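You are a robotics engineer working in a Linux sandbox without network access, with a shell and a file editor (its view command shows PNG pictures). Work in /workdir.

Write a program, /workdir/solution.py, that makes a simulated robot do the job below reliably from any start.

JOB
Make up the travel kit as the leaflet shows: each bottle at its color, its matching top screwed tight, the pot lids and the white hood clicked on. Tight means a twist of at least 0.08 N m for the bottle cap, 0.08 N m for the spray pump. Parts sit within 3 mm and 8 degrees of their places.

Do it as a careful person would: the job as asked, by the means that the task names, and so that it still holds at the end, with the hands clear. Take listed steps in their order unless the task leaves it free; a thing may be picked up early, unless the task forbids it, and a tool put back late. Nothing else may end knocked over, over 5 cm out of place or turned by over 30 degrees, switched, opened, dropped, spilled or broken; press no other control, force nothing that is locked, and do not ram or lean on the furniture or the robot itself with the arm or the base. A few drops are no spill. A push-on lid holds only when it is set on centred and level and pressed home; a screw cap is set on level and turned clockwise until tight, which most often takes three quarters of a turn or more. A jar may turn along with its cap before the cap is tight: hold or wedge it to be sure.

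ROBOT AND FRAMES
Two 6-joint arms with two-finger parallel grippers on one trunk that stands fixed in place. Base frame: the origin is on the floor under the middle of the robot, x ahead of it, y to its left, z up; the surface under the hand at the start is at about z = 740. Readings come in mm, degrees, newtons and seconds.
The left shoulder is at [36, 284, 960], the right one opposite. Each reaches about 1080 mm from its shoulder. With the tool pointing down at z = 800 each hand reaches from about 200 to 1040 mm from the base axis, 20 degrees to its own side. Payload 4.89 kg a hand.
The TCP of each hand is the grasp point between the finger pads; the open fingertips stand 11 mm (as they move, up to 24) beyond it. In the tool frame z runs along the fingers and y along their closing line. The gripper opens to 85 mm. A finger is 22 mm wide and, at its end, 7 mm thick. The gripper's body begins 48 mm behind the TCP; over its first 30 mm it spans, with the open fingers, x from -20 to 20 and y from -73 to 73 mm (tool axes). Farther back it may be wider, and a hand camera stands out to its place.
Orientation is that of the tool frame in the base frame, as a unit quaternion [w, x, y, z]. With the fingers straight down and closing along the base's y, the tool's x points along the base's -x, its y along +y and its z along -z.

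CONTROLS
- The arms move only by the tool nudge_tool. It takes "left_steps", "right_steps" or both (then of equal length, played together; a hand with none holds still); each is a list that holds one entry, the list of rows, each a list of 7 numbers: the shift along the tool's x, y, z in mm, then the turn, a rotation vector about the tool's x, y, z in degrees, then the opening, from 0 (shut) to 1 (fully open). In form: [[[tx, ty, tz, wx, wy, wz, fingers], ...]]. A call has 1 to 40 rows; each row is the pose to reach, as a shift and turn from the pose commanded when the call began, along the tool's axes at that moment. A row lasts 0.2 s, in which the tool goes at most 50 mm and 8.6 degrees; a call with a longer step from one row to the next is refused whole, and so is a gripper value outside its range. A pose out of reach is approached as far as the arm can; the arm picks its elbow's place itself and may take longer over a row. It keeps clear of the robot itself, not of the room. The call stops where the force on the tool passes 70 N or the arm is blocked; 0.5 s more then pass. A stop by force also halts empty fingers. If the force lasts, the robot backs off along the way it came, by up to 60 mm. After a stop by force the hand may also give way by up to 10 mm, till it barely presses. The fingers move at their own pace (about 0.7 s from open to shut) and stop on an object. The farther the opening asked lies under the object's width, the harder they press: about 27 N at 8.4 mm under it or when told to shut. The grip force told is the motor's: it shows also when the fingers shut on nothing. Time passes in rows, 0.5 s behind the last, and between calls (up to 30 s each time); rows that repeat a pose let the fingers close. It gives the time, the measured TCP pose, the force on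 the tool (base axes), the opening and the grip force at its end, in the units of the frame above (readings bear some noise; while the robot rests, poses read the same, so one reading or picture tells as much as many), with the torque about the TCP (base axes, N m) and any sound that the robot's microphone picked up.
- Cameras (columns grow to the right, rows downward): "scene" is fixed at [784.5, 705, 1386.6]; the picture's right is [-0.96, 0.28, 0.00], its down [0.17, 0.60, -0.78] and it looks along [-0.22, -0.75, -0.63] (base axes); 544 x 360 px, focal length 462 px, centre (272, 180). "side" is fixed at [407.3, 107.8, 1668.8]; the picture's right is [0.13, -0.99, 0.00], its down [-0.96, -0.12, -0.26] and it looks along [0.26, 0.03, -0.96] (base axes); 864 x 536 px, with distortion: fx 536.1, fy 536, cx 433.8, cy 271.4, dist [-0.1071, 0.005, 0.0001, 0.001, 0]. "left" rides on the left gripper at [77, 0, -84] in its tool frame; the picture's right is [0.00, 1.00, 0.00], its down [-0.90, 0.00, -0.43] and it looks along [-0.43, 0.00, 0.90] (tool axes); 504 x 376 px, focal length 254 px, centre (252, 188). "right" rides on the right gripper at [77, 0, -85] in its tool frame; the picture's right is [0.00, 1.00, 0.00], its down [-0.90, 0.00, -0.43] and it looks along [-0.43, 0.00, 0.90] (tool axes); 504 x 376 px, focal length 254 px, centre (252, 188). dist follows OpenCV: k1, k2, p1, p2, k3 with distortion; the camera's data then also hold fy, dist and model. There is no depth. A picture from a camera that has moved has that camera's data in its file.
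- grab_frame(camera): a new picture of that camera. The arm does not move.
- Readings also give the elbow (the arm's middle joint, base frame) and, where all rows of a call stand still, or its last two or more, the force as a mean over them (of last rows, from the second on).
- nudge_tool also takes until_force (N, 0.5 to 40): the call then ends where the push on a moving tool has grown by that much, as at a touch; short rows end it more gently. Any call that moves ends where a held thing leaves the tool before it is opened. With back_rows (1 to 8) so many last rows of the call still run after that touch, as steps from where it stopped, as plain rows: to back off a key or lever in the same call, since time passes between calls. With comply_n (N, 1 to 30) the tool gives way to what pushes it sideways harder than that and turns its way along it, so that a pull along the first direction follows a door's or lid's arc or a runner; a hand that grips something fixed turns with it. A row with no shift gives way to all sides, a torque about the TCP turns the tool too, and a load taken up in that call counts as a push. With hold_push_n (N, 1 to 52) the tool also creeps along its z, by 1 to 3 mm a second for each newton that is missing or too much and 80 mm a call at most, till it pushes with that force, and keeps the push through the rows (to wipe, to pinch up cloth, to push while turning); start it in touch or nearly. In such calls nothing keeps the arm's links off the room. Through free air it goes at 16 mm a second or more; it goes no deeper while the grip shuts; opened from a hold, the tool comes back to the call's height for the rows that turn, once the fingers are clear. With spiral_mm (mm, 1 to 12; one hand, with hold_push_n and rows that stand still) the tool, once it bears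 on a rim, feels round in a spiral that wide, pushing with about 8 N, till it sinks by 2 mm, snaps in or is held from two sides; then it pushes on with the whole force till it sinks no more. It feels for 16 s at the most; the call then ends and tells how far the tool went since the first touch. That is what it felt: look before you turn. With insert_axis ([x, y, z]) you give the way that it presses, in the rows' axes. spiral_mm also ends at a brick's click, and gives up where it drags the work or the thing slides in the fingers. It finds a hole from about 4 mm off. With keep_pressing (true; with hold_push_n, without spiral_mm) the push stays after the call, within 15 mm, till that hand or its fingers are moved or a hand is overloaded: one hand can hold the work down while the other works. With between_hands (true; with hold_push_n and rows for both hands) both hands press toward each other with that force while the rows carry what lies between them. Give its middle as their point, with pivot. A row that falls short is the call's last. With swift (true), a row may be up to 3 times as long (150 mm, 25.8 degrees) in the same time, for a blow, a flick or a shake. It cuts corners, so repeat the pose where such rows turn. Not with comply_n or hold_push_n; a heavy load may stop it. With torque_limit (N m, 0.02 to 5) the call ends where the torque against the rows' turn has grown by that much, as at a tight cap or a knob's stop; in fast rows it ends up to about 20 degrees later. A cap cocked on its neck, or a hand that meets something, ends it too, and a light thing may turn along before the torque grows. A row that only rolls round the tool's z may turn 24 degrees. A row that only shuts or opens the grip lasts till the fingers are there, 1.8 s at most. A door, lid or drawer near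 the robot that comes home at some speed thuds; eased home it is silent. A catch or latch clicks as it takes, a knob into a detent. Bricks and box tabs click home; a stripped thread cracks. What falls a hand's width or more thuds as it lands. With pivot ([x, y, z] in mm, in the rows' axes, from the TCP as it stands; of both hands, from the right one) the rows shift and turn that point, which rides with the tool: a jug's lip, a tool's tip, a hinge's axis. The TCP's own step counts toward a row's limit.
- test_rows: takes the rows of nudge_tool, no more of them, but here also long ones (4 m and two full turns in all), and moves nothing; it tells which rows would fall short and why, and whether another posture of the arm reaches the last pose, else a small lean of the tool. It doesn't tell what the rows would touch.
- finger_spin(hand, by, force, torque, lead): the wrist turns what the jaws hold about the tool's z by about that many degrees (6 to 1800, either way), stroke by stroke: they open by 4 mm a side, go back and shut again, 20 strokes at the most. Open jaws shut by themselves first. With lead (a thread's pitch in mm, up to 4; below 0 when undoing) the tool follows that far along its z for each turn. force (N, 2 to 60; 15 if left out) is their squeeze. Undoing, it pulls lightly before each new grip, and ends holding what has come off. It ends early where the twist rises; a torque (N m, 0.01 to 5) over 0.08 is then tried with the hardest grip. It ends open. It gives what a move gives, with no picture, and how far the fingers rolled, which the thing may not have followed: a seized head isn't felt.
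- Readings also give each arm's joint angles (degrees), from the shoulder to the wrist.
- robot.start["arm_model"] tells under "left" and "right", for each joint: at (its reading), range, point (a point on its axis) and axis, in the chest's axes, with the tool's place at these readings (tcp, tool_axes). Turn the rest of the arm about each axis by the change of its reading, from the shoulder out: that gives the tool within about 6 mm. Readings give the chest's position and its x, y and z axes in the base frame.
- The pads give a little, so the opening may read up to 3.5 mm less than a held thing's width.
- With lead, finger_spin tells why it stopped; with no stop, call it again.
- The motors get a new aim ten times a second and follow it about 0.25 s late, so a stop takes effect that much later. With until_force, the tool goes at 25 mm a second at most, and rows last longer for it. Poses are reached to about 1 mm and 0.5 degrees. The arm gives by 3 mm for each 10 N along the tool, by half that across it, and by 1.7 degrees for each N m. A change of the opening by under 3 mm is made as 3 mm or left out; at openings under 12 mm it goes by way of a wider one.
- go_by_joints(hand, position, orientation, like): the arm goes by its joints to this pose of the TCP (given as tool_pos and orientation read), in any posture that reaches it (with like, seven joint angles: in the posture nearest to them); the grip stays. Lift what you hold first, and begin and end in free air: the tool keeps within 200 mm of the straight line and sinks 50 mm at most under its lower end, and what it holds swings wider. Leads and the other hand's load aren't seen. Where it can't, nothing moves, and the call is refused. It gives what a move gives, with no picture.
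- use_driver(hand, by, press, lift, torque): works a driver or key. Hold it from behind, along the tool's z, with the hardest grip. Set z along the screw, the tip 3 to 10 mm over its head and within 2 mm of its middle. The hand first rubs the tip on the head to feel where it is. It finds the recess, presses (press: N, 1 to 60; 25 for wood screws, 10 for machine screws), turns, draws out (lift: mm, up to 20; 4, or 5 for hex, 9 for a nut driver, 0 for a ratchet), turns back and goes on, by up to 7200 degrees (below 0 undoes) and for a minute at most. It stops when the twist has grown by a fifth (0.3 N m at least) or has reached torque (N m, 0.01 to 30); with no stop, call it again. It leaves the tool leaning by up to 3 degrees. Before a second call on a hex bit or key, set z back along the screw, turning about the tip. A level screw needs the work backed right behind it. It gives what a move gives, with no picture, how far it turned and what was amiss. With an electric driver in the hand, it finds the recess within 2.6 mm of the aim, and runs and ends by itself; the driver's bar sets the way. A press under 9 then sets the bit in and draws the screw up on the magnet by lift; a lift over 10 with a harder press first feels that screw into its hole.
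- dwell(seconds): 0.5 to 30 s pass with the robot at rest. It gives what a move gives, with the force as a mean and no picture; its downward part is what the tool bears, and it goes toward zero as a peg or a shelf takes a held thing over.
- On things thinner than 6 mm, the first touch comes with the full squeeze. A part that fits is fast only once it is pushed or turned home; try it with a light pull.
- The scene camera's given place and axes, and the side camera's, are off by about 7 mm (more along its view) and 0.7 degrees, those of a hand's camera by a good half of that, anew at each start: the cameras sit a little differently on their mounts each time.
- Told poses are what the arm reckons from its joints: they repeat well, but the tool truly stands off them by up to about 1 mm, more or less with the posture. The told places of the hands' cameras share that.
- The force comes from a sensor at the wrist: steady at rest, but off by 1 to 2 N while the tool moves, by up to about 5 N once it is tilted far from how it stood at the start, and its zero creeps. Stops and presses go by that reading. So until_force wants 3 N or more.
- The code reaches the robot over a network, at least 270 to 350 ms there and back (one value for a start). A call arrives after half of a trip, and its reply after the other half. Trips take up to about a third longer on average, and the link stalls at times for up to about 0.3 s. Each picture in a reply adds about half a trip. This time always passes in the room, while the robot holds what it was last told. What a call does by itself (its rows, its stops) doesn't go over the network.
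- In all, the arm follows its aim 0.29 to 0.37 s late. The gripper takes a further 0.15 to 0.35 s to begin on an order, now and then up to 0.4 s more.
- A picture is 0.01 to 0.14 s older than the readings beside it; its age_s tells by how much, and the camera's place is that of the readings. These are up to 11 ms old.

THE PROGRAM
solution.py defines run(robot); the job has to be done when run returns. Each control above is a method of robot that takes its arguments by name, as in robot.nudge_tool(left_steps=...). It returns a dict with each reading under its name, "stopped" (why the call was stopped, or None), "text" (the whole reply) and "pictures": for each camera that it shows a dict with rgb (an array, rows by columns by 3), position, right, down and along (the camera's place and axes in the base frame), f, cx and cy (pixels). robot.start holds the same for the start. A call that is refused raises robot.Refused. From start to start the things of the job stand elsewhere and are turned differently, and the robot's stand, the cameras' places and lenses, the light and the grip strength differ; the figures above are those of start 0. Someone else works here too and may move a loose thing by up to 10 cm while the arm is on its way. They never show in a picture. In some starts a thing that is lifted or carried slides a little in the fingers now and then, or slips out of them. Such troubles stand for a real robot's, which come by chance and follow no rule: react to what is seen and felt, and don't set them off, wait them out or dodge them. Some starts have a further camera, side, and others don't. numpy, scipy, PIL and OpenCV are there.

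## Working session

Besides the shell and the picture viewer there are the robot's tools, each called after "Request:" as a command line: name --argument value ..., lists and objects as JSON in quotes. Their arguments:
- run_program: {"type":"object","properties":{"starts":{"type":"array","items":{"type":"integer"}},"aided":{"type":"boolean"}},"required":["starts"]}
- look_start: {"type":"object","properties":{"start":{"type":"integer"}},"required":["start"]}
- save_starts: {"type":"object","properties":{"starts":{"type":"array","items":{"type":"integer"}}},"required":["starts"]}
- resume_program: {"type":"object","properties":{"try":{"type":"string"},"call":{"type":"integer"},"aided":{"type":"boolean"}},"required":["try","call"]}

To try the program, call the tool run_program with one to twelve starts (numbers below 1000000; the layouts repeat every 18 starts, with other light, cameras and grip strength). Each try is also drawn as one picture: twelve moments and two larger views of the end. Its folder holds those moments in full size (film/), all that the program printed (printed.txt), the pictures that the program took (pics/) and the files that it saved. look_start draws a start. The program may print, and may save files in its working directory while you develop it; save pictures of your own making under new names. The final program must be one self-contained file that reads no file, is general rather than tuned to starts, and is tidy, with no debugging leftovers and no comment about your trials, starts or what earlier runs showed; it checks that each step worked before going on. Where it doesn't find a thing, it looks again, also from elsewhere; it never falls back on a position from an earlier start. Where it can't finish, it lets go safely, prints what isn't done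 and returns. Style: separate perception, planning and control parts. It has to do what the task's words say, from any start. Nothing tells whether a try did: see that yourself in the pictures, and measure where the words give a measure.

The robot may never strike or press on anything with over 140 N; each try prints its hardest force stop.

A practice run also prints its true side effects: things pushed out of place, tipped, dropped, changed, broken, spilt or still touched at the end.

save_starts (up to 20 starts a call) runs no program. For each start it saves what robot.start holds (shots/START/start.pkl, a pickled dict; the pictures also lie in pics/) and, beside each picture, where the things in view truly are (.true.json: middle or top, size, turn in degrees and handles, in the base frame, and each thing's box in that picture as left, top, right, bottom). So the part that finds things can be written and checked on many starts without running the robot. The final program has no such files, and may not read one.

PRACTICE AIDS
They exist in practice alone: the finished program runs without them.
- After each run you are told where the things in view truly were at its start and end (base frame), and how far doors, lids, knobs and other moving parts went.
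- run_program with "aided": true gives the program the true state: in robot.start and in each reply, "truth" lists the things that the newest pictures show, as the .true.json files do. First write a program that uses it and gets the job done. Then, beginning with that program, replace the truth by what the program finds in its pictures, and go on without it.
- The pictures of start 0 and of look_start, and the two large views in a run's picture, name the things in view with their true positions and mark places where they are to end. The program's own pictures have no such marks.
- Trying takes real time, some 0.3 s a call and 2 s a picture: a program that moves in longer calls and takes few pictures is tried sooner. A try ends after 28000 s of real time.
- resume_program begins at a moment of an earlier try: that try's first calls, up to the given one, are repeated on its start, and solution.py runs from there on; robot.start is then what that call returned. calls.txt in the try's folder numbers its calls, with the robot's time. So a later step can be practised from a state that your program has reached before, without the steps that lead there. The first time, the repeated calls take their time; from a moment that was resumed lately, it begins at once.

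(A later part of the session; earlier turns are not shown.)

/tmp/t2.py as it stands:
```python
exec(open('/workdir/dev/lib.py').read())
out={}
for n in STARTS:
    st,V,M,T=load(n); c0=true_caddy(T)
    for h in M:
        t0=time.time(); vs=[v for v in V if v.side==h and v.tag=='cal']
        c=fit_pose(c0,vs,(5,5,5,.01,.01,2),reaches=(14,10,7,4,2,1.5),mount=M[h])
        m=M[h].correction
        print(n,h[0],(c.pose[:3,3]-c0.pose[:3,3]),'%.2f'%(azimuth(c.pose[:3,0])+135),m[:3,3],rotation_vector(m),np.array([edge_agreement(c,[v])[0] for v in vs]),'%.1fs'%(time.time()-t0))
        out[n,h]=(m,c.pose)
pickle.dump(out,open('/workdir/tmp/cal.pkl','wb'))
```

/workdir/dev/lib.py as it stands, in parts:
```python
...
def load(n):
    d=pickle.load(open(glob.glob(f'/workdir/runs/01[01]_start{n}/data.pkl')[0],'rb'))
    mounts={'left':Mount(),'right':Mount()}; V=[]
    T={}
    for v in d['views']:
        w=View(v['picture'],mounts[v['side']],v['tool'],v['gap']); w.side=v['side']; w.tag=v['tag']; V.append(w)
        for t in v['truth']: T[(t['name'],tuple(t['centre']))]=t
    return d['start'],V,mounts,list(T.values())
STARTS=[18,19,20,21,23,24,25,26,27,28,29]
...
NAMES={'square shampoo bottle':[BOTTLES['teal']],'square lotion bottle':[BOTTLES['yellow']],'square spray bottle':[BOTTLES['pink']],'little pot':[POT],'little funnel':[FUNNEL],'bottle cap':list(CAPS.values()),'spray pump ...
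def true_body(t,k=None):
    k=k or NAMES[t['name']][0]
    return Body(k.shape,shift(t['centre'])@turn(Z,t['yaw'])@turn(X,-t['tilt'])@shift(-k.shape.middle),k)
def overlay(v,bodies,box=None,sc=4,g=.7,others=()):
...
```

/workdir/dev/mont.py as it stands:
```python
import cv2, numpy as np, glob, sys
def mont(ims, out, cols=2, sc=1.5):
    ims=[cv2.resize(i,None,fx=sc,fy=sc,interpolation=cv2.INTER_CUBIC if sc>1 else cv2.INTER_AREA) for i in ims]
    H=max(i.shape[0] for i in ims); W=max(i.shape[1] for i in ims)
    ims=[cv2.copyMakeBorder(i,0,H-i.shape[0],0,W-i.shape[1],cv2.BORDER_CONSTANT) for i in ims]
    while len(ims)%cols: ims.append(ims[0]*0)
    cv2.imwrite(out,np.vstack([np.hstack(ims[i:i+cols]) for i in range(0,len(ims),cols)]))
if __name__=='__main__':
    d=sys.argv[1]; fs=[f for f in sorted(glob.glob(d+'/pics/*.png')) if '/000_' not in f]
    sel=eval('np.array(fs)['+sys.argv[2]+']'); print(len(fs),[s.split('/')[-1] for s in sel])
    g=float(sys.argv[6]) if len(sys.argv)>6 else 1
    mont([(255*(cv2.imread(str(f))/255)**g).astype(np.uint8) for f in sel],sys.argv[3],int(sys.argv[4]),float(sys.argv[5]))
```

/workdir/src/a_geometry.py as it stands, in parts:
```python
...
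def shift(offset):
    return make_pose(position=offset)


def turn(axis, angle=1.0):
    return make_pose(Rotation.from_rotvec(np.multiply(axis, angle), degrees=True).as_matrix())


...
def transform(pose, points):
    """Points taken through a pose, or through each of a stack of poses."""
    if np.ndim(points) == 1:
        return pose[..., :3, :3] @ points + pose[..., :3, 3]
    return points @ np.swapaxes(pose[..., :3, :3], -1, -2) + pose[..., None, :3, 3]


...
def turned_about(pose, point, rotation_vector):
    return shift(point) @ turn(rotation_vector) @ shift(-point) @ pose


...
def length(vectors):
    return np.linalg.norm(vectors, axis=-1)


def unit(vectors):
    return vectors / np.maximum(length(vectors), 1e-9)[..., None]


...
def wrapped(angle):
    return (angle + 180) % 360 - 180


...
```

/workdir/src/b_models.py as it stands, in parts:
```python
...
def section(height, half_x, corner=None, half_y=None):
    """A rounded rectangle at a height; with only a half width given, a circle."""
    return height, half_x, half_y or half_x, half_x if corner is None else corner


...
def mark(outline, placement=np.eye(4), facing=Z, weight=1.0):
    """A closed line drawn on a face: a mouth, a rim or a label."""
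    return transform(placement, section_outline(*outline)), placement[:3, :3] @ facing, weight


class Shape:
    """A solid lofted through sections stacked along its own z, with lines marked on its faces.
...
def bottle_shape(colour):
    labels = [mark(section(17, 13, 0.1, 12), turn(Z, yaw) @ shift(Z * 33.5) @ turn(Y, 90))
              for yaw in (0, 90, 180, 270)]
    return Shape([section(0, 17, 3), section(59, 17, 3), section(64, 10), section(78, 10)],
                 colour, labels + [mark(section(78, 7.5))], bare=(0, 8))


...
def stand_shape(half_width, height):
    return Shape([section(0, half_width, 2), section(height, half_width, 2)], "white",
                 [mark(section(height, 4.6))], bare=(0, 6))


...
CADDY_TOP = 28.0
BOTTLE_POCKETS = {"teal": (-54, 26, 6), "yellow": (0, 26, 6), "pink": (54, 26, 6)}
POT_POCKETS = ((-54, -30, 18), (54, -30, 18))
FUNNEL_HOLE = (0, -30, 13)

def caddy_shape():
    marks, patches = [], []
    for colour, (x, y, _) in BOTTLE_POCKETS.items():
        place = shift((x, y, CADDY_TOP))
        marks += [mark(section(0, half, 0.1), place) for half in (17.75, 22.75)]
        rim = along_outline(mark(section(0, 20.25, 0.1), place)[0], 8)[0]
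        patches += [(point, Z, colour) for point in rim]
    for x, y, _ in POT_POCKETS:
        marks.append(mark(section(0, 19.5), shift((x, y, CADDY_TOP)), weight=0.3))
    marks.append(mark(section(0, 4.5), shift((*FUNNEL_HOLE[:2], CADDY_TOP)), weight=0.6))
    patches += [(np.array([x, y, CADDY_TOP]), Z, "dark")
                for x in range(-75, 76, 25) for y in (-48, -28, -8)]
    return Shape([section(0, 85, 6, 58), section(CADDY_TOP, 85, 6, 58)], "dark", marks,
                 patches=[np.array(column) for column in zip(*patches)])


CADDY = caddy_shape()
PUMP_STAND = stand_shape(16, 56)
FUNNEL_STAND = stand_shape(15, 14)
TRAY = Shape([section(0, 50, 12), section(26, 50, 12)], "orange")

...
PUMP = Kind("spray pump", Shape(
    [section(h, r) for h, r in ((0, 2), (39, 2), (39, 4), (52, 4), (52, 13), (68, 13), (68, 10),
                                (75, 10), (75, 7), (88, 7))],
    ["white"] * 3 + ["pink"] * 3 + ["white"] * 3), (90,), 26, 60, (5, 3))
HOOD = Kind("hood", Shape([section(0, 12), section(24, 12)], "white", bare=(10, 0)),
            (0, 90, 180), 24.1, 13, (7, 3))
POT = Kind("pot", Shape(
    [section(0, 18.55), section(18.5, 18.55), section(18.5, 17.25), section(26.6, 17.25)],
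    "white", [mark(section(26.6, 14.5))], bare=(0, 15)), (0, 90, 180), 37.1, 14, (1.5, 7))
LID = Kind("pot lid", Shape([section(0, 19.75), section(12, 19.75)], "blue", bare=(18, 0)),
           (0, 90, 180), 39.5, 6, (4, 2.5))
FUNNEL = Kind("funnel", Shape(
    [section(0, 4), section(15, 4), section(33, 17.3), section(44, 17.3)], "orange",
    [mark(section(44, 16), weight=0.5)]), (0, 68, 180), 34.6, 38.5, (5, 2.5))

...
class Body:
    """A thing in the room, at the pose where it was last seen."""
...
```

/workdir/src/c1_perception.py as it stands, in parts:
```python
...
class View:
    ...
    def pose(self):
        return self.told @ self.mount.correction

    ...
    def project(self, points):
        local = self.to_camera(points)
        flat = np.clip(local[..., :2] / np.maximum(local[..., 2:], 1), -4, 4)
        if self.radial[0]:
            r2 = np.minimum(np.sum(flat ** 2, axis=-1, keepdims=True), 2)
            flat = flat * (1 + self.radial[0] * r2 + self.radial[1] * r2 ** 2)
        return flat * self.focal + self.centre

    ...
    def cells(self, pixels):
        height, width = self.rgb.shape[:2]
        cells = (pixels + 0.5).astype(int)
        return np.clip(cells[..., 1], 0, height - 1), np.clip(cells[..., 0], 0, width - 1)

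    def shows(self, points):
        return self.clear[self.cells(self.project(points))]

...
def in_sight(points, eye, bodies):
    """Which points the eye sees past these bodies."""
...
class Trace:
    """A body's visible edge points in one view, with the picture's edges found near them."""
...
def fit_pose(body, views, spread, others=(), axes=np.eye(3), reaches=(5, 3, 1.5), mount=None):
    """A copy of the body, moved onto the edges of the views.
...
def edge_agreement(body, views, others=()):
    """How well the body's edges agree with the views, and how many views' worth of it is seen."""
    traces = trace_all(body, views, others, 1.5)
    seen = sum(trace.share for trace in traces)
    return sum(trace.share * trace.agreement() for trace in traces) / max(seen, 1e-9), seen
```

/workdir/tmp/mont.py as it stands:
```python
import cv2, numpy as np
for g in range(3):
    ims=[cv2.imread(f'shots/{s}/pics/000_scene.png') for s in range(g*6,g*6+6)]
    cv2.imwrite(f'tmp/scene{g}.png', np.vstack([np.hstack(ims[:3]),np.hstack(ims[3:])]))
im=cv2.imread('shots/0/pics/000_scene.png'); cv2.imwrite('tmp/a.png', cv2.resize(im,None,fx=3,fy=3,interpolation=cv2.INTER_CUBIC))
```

```bash
cd /workdir && cat >> dev/lib.py <<'E'
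def loadcal(n):
    st,V,M,T=load(n); C=pickle.load(open('/workdir/tmp/cal.pkl','rb'))
    for h in M: M[h].correction=C[n,h][0]
    return st,V,M,T,{h:Body(CADDY,C[n,h][1]) for h in M}
E
cat > /tmp/t3.py <<'E'
exec(open('/workdir/dev/lib.py').read())
ims=[]
for n in (19,26):
    st,V,M,T,C=loadcal(n); B=[true_body(t) for t in T if t['name'] in NAMES]; seen=set()
    for b in B:
        key=b.kind.name.split()[-1]
        if key in seen: continue
        seen.add(key)
        f=fit_pose(b,V,(3,3,1,3,3,5),[o for o in B if o is not b])
        vs=[v for v in V if Trace(f,v,[o for o in B if o is not b],1).share>.6]
        vs.sort(key=lambda v:-(v.focal/length(f.centre-v.pose[:3,3])*(1.2-.6*abs(unit(f.centre-v.pose[:3,3])[2]))))
        print(n,b.kind.name,f.centre-b.centre,'%.1f'%f.tilt,np.array(edge_agreement(f,V,[o for o in B if o is not b])))
        ims.append(overlay(vs[0],[f],(f.centre,f.shape.radius*1.35,400),sc=6))
v=V[4]; ims.append(overlay(v,[C['right']],(transform(C['right'].pose,np.array([50,0,28.])),70,400),sc=4))
mont(ims,'/workdir/tmp/a.png',5,1)
E
python3 /tmp/t3.py
```

```text
19 teal bottle [ 0.32 -0.47  1.87] 2.4 [0.47 4.96]
19 pot [ 0.03 -0.1   0.73] 1.1 [0.75 1.68]
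19 funnel [ 0.91 -0.46  0.6 ] 2.6 [0.65 3.6 ]
19 teal cap [-0.01  0.59  0.7 ] 1.6 [0.77 8.93]
19 spray pump [-0.35 -0.74 -0.76] 92.9 [0.14 4.27]
19 hood [-0.32  0.27 -0.35] 0.8 [ 0.72 11.49]
19 pot lid [ 0.14  0.45 -0.55] 1.5 [ 0.74 10.53]
26 teal bottle [0.97 0.59 0.17] 1.2 [0.59 3.06]
26 pot [-0.01 -0.09  0.32] 1.1 [0.79 2.44]
26 funnel [0.29 0.18 0.58] 1.3 [0.77 2.92]
26 teal cap [0.1  0.43 0.57] 2.1 [0.89 3.  ]
26 spray pump [-0.49 -0.35 -0.17] 89.9 [0.6  7.54]
26 hood [ 0.08  0.51 -1.01] 0.8 [ 0.73 12.77]
26 pot lid [-0.72  0.17 -0.5 ] 1.4 [0.87 6.99]
```

View /workdir/tmp/a.png

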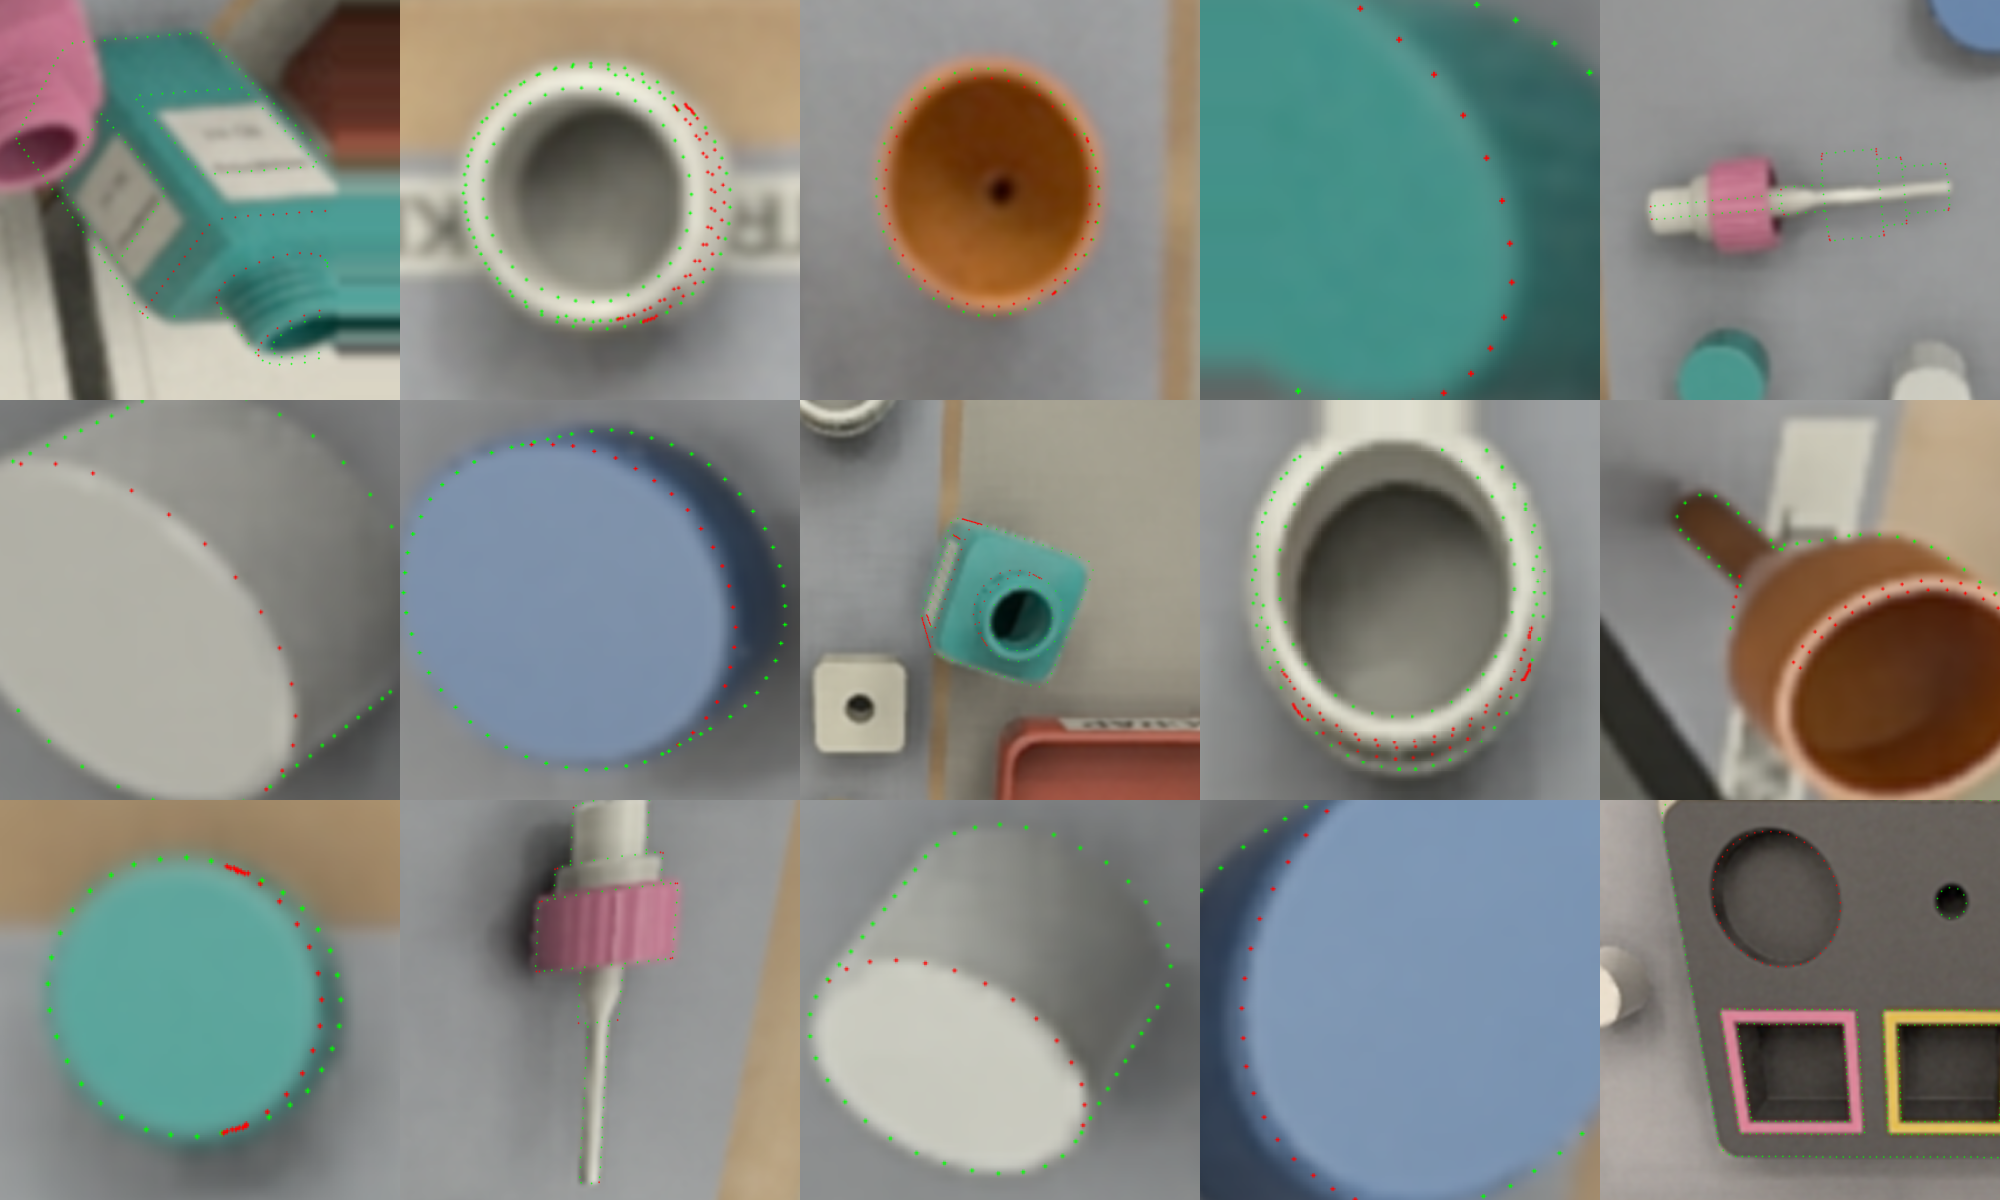

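```bash
cd /workdir && cat > dev/dims.py <<'E'
exec(open('/workdir/dev/lib.py').read())
S=section
def bottle(p):
    lab=[mark(S(p['w'],p['lh'],.1,p['lw']),turn(Z,y)@shift(Z*p['lz'])@turn(Y,90)) for y in (0,90,180,270)]
    return Shape([S(0,p['w'],p['c']),S(p['h1'],p['w'],p['c']),S(p['h2'],p['w2'],min(p['c2'],p['w2'])),S(p['h2'],p['n']),S(p['h'],p['n'])],'x',lab+[mark(S(p['h'],p['m']))])
def cyl(p): return Shape([S(0,p['r']),S(p['h'],p['r2'])],'x')
def pump(p): return Shape([S(h,r) for h,r in ((p['h0'],p['t']),(p['a'],p['t']),(p['a2'],p['q']),(p['b'],p['q']),(p['b'],p['r']),(p['c'],p['r']),(p['c'],p['s']),(p['d'],p['s']),(p['d'],p['u']),(p['h'],p['u']))],["white"]*3+["pink"]*3+["white"]*3)
def pot(p): return Shape([S(0,p['r']),S(p['a'],p['r']),S(p['a'],p['n']),S(p['h'],p['n'])],'x',[mark(S(p['h'],p['m']))])
def funnel(p): return Shape([S(0,p['s']),S(p['a'],p['s']),S(p['b'],p['r']),S(p['h'],p['r'])],'x',[mark(S(p['h'],p['m']),weight=.7)])
def stand(p): return Shape([S(0,p['w'],p['c']),S(p['h'],p['w'],p['c'])],'x',[mark(S(p['h'],p['m']))])
def tray(p): return Shape([S(0,p['w0'],p['c'],p['d0']),S(p['h'],p['w'],p['c'],p['d'])],'x')
def caddy(p):
    m=[]
    for x in (-1,0,1): m+=[mark(S(0,p[k],.1),shift((x*p['px'],26,28+p['rz']))) for k in ('ri','ro')]
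    for x in (-1,1): m.append(mark(S(0,p['pr']),shift((x*p['qx'],p['qy'],28)),weight=.6))
    m.append(mark(S(0,p['hr']),shift((0,p['hy'],28))))
    return Shape([S(0,p['w'],p['c'],p['d']),S(28,p['w'],p['c'],p['d'])],'x',m)
SPEC={'bottle':(bottle,dict(w=17,c=3.5,h1=60,h2=65,w2=11,c2=8,n=10,h=78,m=7.5,lz=35.5,lh=12,lw=12)),
 'cap':(cyl,dict(r=13.1,r2=13.1,h=16.6)),'hood':(cyl,dict(r=12,r2=12,h=24)),'lid':(cyl,dict(r=19.75,r2=19.75,h=12)),
 'pump':(pump,dict(h0=0,t=2,a=39,a2=43,q=4,b=52,r=13,c=68,s=10,d=75,u=7,h=88)),
 'pot':(pot,dict(r=18.55,a=18.5,n=17.25,h=26.6,m=14.5)),'funnel':(funnel,dict(s=4,a=15,b=33,r=17.3,h=44,m=15.5)),
 'tall':(stand,dict(w=16,c=2,h=56,m=4.6)),'short':(stand,dict(w=15,c=2,h=14,m=4.6)),'tray':(tray,dict(w0=48,d0=48,w=50,d=50,c=12,h=26)),
 'caddy':(caddy,dict(px=54,rz=.2,ri=17.75,ro=22.75,pr=19.5,qx=54,qy=-30,hr=4.5,hy=-30,w=85,d=58,c=6))}
def cases(key,shape):
    out=[]
    for n in (19,20,21,25,26,28,29):
        st,V,M,T,C=loadcal(n); B=[true_body(t) for t in T if t['name'] in NAMES]; c=C['right']
        if key=='caddy':
            for h in M: out.append([Body(shape,C[h].pose),[v for v in V if v.side==h and v.tag=='cal'],B])
            continue
        if key in ('tall','short','tray'): cand=[Body(shape,shift(Z*(740-c.pose[2,3]))@c.pose@shift({'tall':(197,50,0),'short':(-205,-34.5,0),'tray':(-302,20,0)}[key]))]
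        else: cand=[b for b in B if b.kind.name.split()[-1]==key][:2]
        for b in cand:
            O=[o for o in B if o is not b]+[c]; opts=[b.pose]
            if key=='pump' and b.tilt>45: opts.append(turned_about(b.pose,b.centre,Z*180))
            b=max((fit_pose(Body(shape,p),V,(3,3,.3,.3,.3,5),O) for p in opts),key=lambda f:edge_agreement(f,V,O)[0])
            vs=sorted([v for v in V if Trace(b,v,O,1).share>.5],key=lambda v:length(v.pose[:3,3]-b.centre))[:4]
            if vs: out.append([b,vs,[o for o in O if length(o.centre-b.centre)<110]])
    return out
def score(shape,cs):
    s=0
    for b,vs,O in cs:
        tr=[t for t in (Trace(Body(shape,b.pose),v,O,2) for v in vs) if len(t.points)]
        s+=np.mean([np.max(t.strengths*np.exp(-.5*(t.offsets/max(.8,.6*t.scale))**2),1)@t.weights/t.weights.sum() for t in tr])
    return s/len(cs)
for key in sys.argv[1:]:
    f,p=SPEC[key]; p=dict(p); cs=cases(key,f(p)); s0=score(f(p),cs)
    for step in (1.5,.8,.5,.3,.2):
        for c in cs: c[0]=fit_pose(Body(f(p),c[0].pose),c[1],(2,2,.05,.05,.05,3) if key!='pump' else (2,2,1,2,2,2),c[2],reaches=(3,1.5))
        for k in p:
            xs=np.array([-1,-.5,0,.5,1])*step; ys=[score(f({**p,k:p[k]+x}),cs) for x in xs]
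            a=np.polyfit(xs,ys,2); d=np.clip(-a[1]/2/a[0],-step,step) if a[0]<0 else xs[np.argmax(ys)]
            p[k]=round(float(p[k]+d),2)
    print(key,len(cs),'%.3f -> %.3f'%(s0,score(f(p),cs)),p,flush=True)
    if key in ('tall','short','tray'): print(np.array([c[0].pose[:3,3] for c in cs]).round(1).tolist())
E
export OMP_NUM_THREADS=1; (python3 dev/dims.py bottle cap hood lid pot > tmp/d1.txt 2>&1 &) ; python3 dev/dims.py pump funnel tall short tray caddy; sleep 5; cat tmp/d1.txt
```

```text
pump 7 0.484 -> 0.600 {'h0': -0.16, 't': 1.27, 'a': 38.21, 'a2': 45.56, 'q': 3.56, 'b': 52.05, 'r': 13.32, 'c': 68.48, 's': 9.29, 'd': 74.4, 'u': 6.51, 'h': 87.21}
funnel 7 0.630 -> 0.692 {'s': 4.09, 'a': 17.38, 'b': 32.83, 'r': 16.37, 'h': 45.21, 'm': 16.33}
tall 7 0.361 -> 0.631 {'w': 17.7, 'c': 3.46, 'h': 55.98, 'm': 4.6}
[[613.4, -216.4, 740.6], [580.0, -110.7, 740.7], [544.0, -288.4, 740.6], [578.7, -252.6, 740.7], [614.4, -286.6, 740.4], [507.0, -251.6, 740.5], [577.1, -322.2, 739.8]]
short 7 0.657 -> 0.719 {'w': 15.14, 'c': 5.14, 'h': 14.45, 'm': 4.6}
[[839.5, 127.9, 740.3], [804.5, 234.0, 740.6], [768.9, 56.3, 741.2], [803.4, 92.1, 740.8], [839.3, 57.4, 740.4], [732.7, 91.6, 740.5], [803.5, 21.7, 740.3]]
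tray 7 0.646 -> 0.751 {'w0': 45.45, 'd0': 48.29, 'w': 49.95, 'd': 50.05, 'c': 11.01, 'h': 25.54}
[[949.3, 156.4, 739.0], [912.5, 265.1, 739.6], [877.1, 86.9, 740.3], [911.5, 122.9, 740.1], [947.2, 88.0, 739.5], [841.9, 120.5, 738.9], [910.5, 51.8, 740.0]]
caddy 14 0.682 -> 0.829 {'px': 54.27, 'rz': -0.32, 'ri': 18.26, 'ro': 22.34, 'pr': 19.98, 'qx': 54.11, 'qy': -30.55, 'hr': 5.02, 'hy': -30.6, 'w': 84.97, 'd': 57.94, 'c': 8.36}
bottle 14 0.460 -> 0.596 {'w': 16.64, 'c': 4.82, 'h1': 61.39, 'h2': 64.97, 'w2': 11.99, 'c2': 9.02, 'n': 9.49, 'h': 77.89, 'm': 7.13, 'lz': 36.86, 'lh': 9.97, 'lw': 11.17}
cap 14 0.688 -> 0.712 {'r': 12.94, 'r2': 13.08, 'h': 16.74}
hood 7 0.623 -> 0.667 {'r': 12.04, 'r2': 11.9, 'h': 23.4}
lid 14 0.699 -> 0.743 {'r': 19.28, 'r2': 19.58, 'h': 12.07}
pot 14 0.610 -> 0.646 {'r': 18.61, 'a': 20.52, 'n': 17.13, 'h': 26.79, 'm': 14.14}
```

```bash
cd /workdir && python3 - <<'E'
import re
s=open('src/b_models.py').read()
def rep(a,b):
    global s
    assert a in s,a
    s=s.replace(a,b)
rep('mark(section(17, 13, 0.1, 12), turn(Z, yaw) @ shift(Z * 33.5) @ turn(Y, 90))','mark(section(17, 10, 0.1, 11.2), turn(Z, yaw) @ shift(Z * 36.8) @ turn(Y, 90))')
rep('''    return Shape([section(0, 17, 3), section(59, 17, 3), section(64, 10), section(78, 10)],
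                 colour, labels + [mark(section(78, 7.5))], bare=(0, 8))''','''    return Shape([section(0, 16.8, 4.5), section(61.3, 16.8, 4.5), section(65, 12, 9),
                  section(65, 9.5), section(78, 9.5)],
                 colour, labels + [mark(section(78, 7.1))], bare=(0, 8))''')
rep('section(0, half_width, 2), section(height, half_width, 2)','section(0, half_width, 4), section(height, half_width, 4)')
rep('(17.75, 22.75)','(18.2, 22.3)')
rep('((-54, -30, 18), (54, -30, 18))','((-54, -30.5, 18), (54, -30.5, 18))')
rep('(0, -30, 13)','(0, -30.5, 13)')
rep('section(0, 19.5), shift','section(0, 20), shift'); rep('section(0, 4.5), shift','section(0, 5), shift')
rep('section(0, 85, 6, 58), section(CADDY_TOP, 85, 6, 58)','section(0, 85, 8, 58), section(CADDY_TOP, 85, 8, 58)')
rep('stand_shape(16, 56)','stand_shape(17.7, 56)'); rep('section(0, 50, 12), section(26, 50, 12)','section(0, 47, 11), section(26, 50, 11)')
rep('''((0, 2), (39, 2), (39, 4), (52, 4), (52, 13), (68, 13), (68, 10),
                                (75, 10), (75, 7), (88, 7))''','''((0, 1.5), (38.5, 1.5), (45, 3.5), (52, 3.5), (52, 13.2),
                                (68.5, 13.2), (68.5, 9.3), (74.5, 9.3), (74.5, 6.5), (87.5, 6.5))''')
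rep('section(0, 12), section(24, 12)','section(0, 12), section(23.6, 12)')
rep('section(18.5, 18.55), section(18.5, 17.25), section(26.6, 17.25)','section(20, 18.55), section(20, 17.15), section(26.6, 17.15)'); rep('section(26.6, 14.5)','section(26.6, 14.2)')
rep('section(0, 19.75), section(12, 19.75)','section(0, 19.55), section(12, 19.55)')
rep('''section(15, 4), section(33, 17.3), section(44, 17.3)], "orange",
    [mark(section(44, 16), weight=0.5)]''','''section(17, 4), section(33, 16.3), section(44, 17.2)], "orange",
    [mark(section(44, 15.5), weight=0.7)]''')
open('src/b_models.py','w').write(s)
E
python3 /tmp/t2.py | cut -c1-40 | awk '{printf "%s | ", $0; if (NR%3==0) print ""}'
cat > /tmp/t3.py <<'E'
exec(open('/workdir/dev/lib.py').read())
ims=[]
for n,keys in ((26,['funnel','yellow bottle']),(20,['funnel','pink bottle']),(28,['funnel','pot']),(18,['funnel','spray pump'])):
    st,V,M,T,C=loadcal(n); B=[true_body(t) for t in T if t['name'] in NAMES]
    for key in keys:
        b=[b for b in B if b.kind.name==key][0]; O=[o for o in B if o is not b]
        f=fit_pose(b,V,(3,3,.3,.3,.3,5),O)
        vs=[v for v in V if Trace(f,v,O,1).share>.6]
        vs.sort(key=lambda v:-(v.focal/length(f.centre-v.pose[:3,3])*(1.2-.6*abs(unit(f.centre-v.pose[:3,3])[2]))))
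        ims.append(overlay(vs[0],[f],(f.centre,f.shape.radius*1.9,450),sc=4))
mont(ims,'/workdir/tmp/a.png',4,1)
# colour statistics
import collections
D=collections.defaultdict(list)
for n in STARTS:
    st,V,M,T,C=loadcal(n); B=[true_body(t) for t in T if t['name'] in NAMES and t['name'] not in('bottle cap','spray pump')]
    for h in M:
        c=C[h]; vs=[v for v in V if v.side==h]
        def samp(p,nr,O):
            out=[]
            for v in vs:
                k=(np.sum(nr*unit(v.pose[:3,3]-p),1)>.35)&v.shows(p); k[k]=in_sight(p[k],v.pose[:3,3],O)
                out.append(v.rgb[v.cells(v.project(p[k]))])
            return np.vstack(out)
        p,nr,col=CADDY.paint; p=transform(c.pose,p)
        for k in ('dark','pink','yellow','teal'): D[n,h,'rim '+k]=samp(p[col==k],nr[col==k],B)
        for name,pts in dict(mat=[(x,y,0) for x in range(-150,150,20) for y in (-90,-110,-130)],beige=[(x,y,0) for x in (-260,-280,-300) for y in (-80,-100,-120,-140)],wood=[(x,-208,0) for x in range(-200,200,20)],tray=[(-302+x,20+y,2) for x in (-20,0,20) for y in (-20,0,20)],stand=[(197+x,50+y,56) for x in (-10,10) for y in (-10,10)]).items():
            p=transform(c.pose,np.array(pts,float)); D[n,h,name]=samp(p,np.tile(Z,(len(p),1)),B)
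        for b in B:
            p,nr,col=b.shape.paint; x=samp(transform(b.pose,p),nr@b.pose[:3,:3].T,B)
            D[n,h,b.kind.name]=np.vstack([D[n,h,b.kind.name],x]) if len(D[n,h,b.kind.name]) else x
pickle.dump(dict(D),open('/workdir/tmp/col.pkl','wb'))
names=sorted({k[2] for k in D})
for n in STARTS:
    for h in ('left','right'): print(n,h[0],np.median(D[n,h,'rim dark'],0).round(),np.median(D[n,h,'mat'],0).round(),end=' ')
    print()
for nm in names:
    A=[]
    for n in STARTS:
        for h in ('left','right'):
            if len(D[n,h,nm])>3:
                ref=np.median(D[n,h,'rim dark'],0); x=D[n,h,nm]/ref
                hsv=cv2.cvtColor(x[None].astype(np.float32),cv2.COLOR_RGB2HSV)[0]
                if 'pink' in nm or nm in('tray','funnel'): hsv[:,0]=wrapped(hsv[:,0])
                A.append(np.percentile(hsv,(15,50,85),axis=0).T.ravel())
    A=np.array(A); print('%-14s'%nm,'H',A[:,1].min().round(),A[:,1].max().round(),np.median(A[:,:3],0).round(),'S',np.array([A[:,4].min(),A[:,4].max()]),np.median(A[:,3:6],0),'V',np.array([A[:,7].min(),A[:,7].max()]),np.median(A[:,6:],0))
E
python3 /tmp/t3.py
```

```text
18 l [-0.56  0.66 -0.15] 0.14 [ 0.22 -0. | 18 r [-0.42  0.85  0.12] -0.09 [-2.39  5 | 19 l [-0.57  0.53 -0.83] -0.24 [ 2.11  3 | 
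19 r [0.27 0.69 0.28] -0.39 [-3.13  1.93 | 20 l [-0.01  1.03 -0.2 ] 0.23 [-1.92  2. | 20 r [ 0.4   0.12 -0.08] 0.16 [-6.   -0. | 
21 l [ 0.14 -0.42  0.  ] -0.09 [-3.1   1 | 21 r [ 1.06 -1.49  0.74] 0.25 [-1.25  0. | 23 l [-0.61  0.88 -0.52] -0.44 [ 3.59  1 | 
23 r [-0.2   0.74  1.03] -0.85 [ 4.06  0 | 24 l [-0.33  2.28 -1.32] -0.32 [-2.09  1 | 24 r [-0.37  1.47 -0.46] -0.47 [ 3.83 -0 | 
25 l [-0.65  0.09 -0.31] 0.30 [-0.98  0. | 25 r [-1.79 -0.19  0.24] 0.22 [2.03 4.23 | 26 l [-0.3   0.11 -0.55] 0.09 [-2.04 -4. | 
26 r [-0.15  0.1  -0.71] 0.12 [-0.87  1. | 27 l [ 0.3   0.22 -0.91] -0.47 [  1.75   | 27 r [ 0.8  -0.36 -0.2 ] -0.36 [-4.04 -1 | 
28 l [-1.43 -0.11 -0.83] -0.29 [-6.48 -0 | 28 r [-0.29  0.76  0.23] -0.53 [ 3.15 -0 | 29 l [-1.24  0.85 -1.51] -0.43 [ 2.32  5 | 
29 r [-1.38  0.77  0.13] -0.30 [  0.7    | 18 l [47. 45. 42.] [108. 103.  98.] 18 r [50. 51. 50.] [112. 113. 114.] 
19 l [49. 49. 48.] [117. 119. 119.] 19 r [50. 50. 48.] [112. 113. 112.] 
20 l [47. 48. 47.] [104. 110. 110.] 20 r [52. 52. 52.] [111. 116. 118.] 
21 l [48. 46. 45.] [111. 107. 108.] 21 r [49. 45. 44.] [109. 103. 101.] 
23 l [47. 47. 44.] [112. 112. 107.] 23 r [51. 50. 47.] [116. 117. 113.] 
24 l [41. 40. 37.] [106. 104.  96.] 24 r [40. 41. 39.] [95. 97. 95.] 
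25 l [63. 62. 62.] [143. 145. 147.] 25 r [67. 66. 65.] [145. 145. 146.] 
26 l [50. 50. 49.] [117. 119. 120.] 26 r [68. 62. 58.] [146. 137. 132.] 
27 l [45. 43. 38.] [104. 101.  93.] 27 r [44. 44. 40.] [102. 102.  97.] 
28 l [47. 46. 46.] [112. 112. 109.] 28 r [48. 47. 45.] [113. 110. 106.] 
29 l [45. 43. 40.] [111. 108. 104.] 29 r [52. 51. 48.] [117. 117. 113.] 
beige          H 38.0 47.0 [38. 40. 42.] S [0.16 0.18] [0.16 0.17 0.18] V [2.07 3.07] [2.54 2.74 2.95]
funnel         H 21.0 24.0 [19. 22. 24.] S [0.6  0.91] [0.73 0.86 0.95] V [1.48 2.12] [1.22 1.81 2.64]
hood           H 50.0 82.0 [52. 60. 74.] S [0.03 0.06] [0.03 0.04 0.05] V [2.4  3.91] [1.69 2.94 3.7 ]
mat            H 186.0 231.0 [209. 221. 231.] S [0.03 0.05] [0.03 0.04 0.06] V [2.26 2.65] [1.95 2.4  2.62]
pink bottle    H -18.0 -15.0 [-19. -17. -13.] S [0.47 0.52] [0.36 0.5  0.54] V [1.63 2.43] [1.15 1.95 3.06]
pot            H 42.0 56.0 [43. 47. 54.] S [0.09 0.13] [0.07 0.1  0.14] V [1.46 2.38] [1.21 1.81 3.42]
pot lid        H 215.0 218.0 [216. 216. 217.] S [0.41 0.55] [0.42 0.5  0.54] V [2.53 3.16] [1.99 2.94 3.13]
rim dark       H 75.0 241.0 [ 37. 109. 298.] S [0.01 0.04] [0.01 0.02 0.04] V [1.   1.02] [0.64 1.01 1.18]
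rim pink       H -21.0 -17.0 [-20. -19. -18.] S [0.43 0.49] [0.44 0.47 0.49] V [2.88 3.34] [2.78 3.13 3.41]
rim teal       H 173.0 176.0 [174. 174. 175.] S [0.52 0.55] [0.51 0.54 0.58] V [2.09 2.51] [2.06 2.23 2.45]
rim yellow     H 44.0 46.0 [44. 45. 45.] S [0.64 0.7 ] [0.64 0.68 0.71] V [3.11 3.73] [3.07 3.4  3.65]
stand          H 32.0 52.0 [44. 46. 49.] S [0.16 0.23] [0.19 0.2  0.21] V [1.95 3.55] [2.44 2.96 3.16]
teal bottle    H 171.0 176.0 [169. 174. 176.] S [0.53 0.6 ] [0.31 0.57 0.64] V [0.81 2.04] [1.03 1.58 2.13]
tray           H 9.0 9.0 [9. 9. 9.] S [0.7  0.73] [0.7  0.72 0.74] V [2.54 3.23] [2.53 2.78 2.93]
wood           H 31.0 35.0 [32. 33. 34.] S [0.4  0.46] [0.39 0.45 0.47] V [2.69 3.47] [2.87 3.12 3.41]
yellow bottle  H 40.0 44.0 [41. 43. 45.] S [0.7  0.76] [0.48 0.72 0.8 ] V [1.59 2.93] [1.28 2.03 3.27]
```

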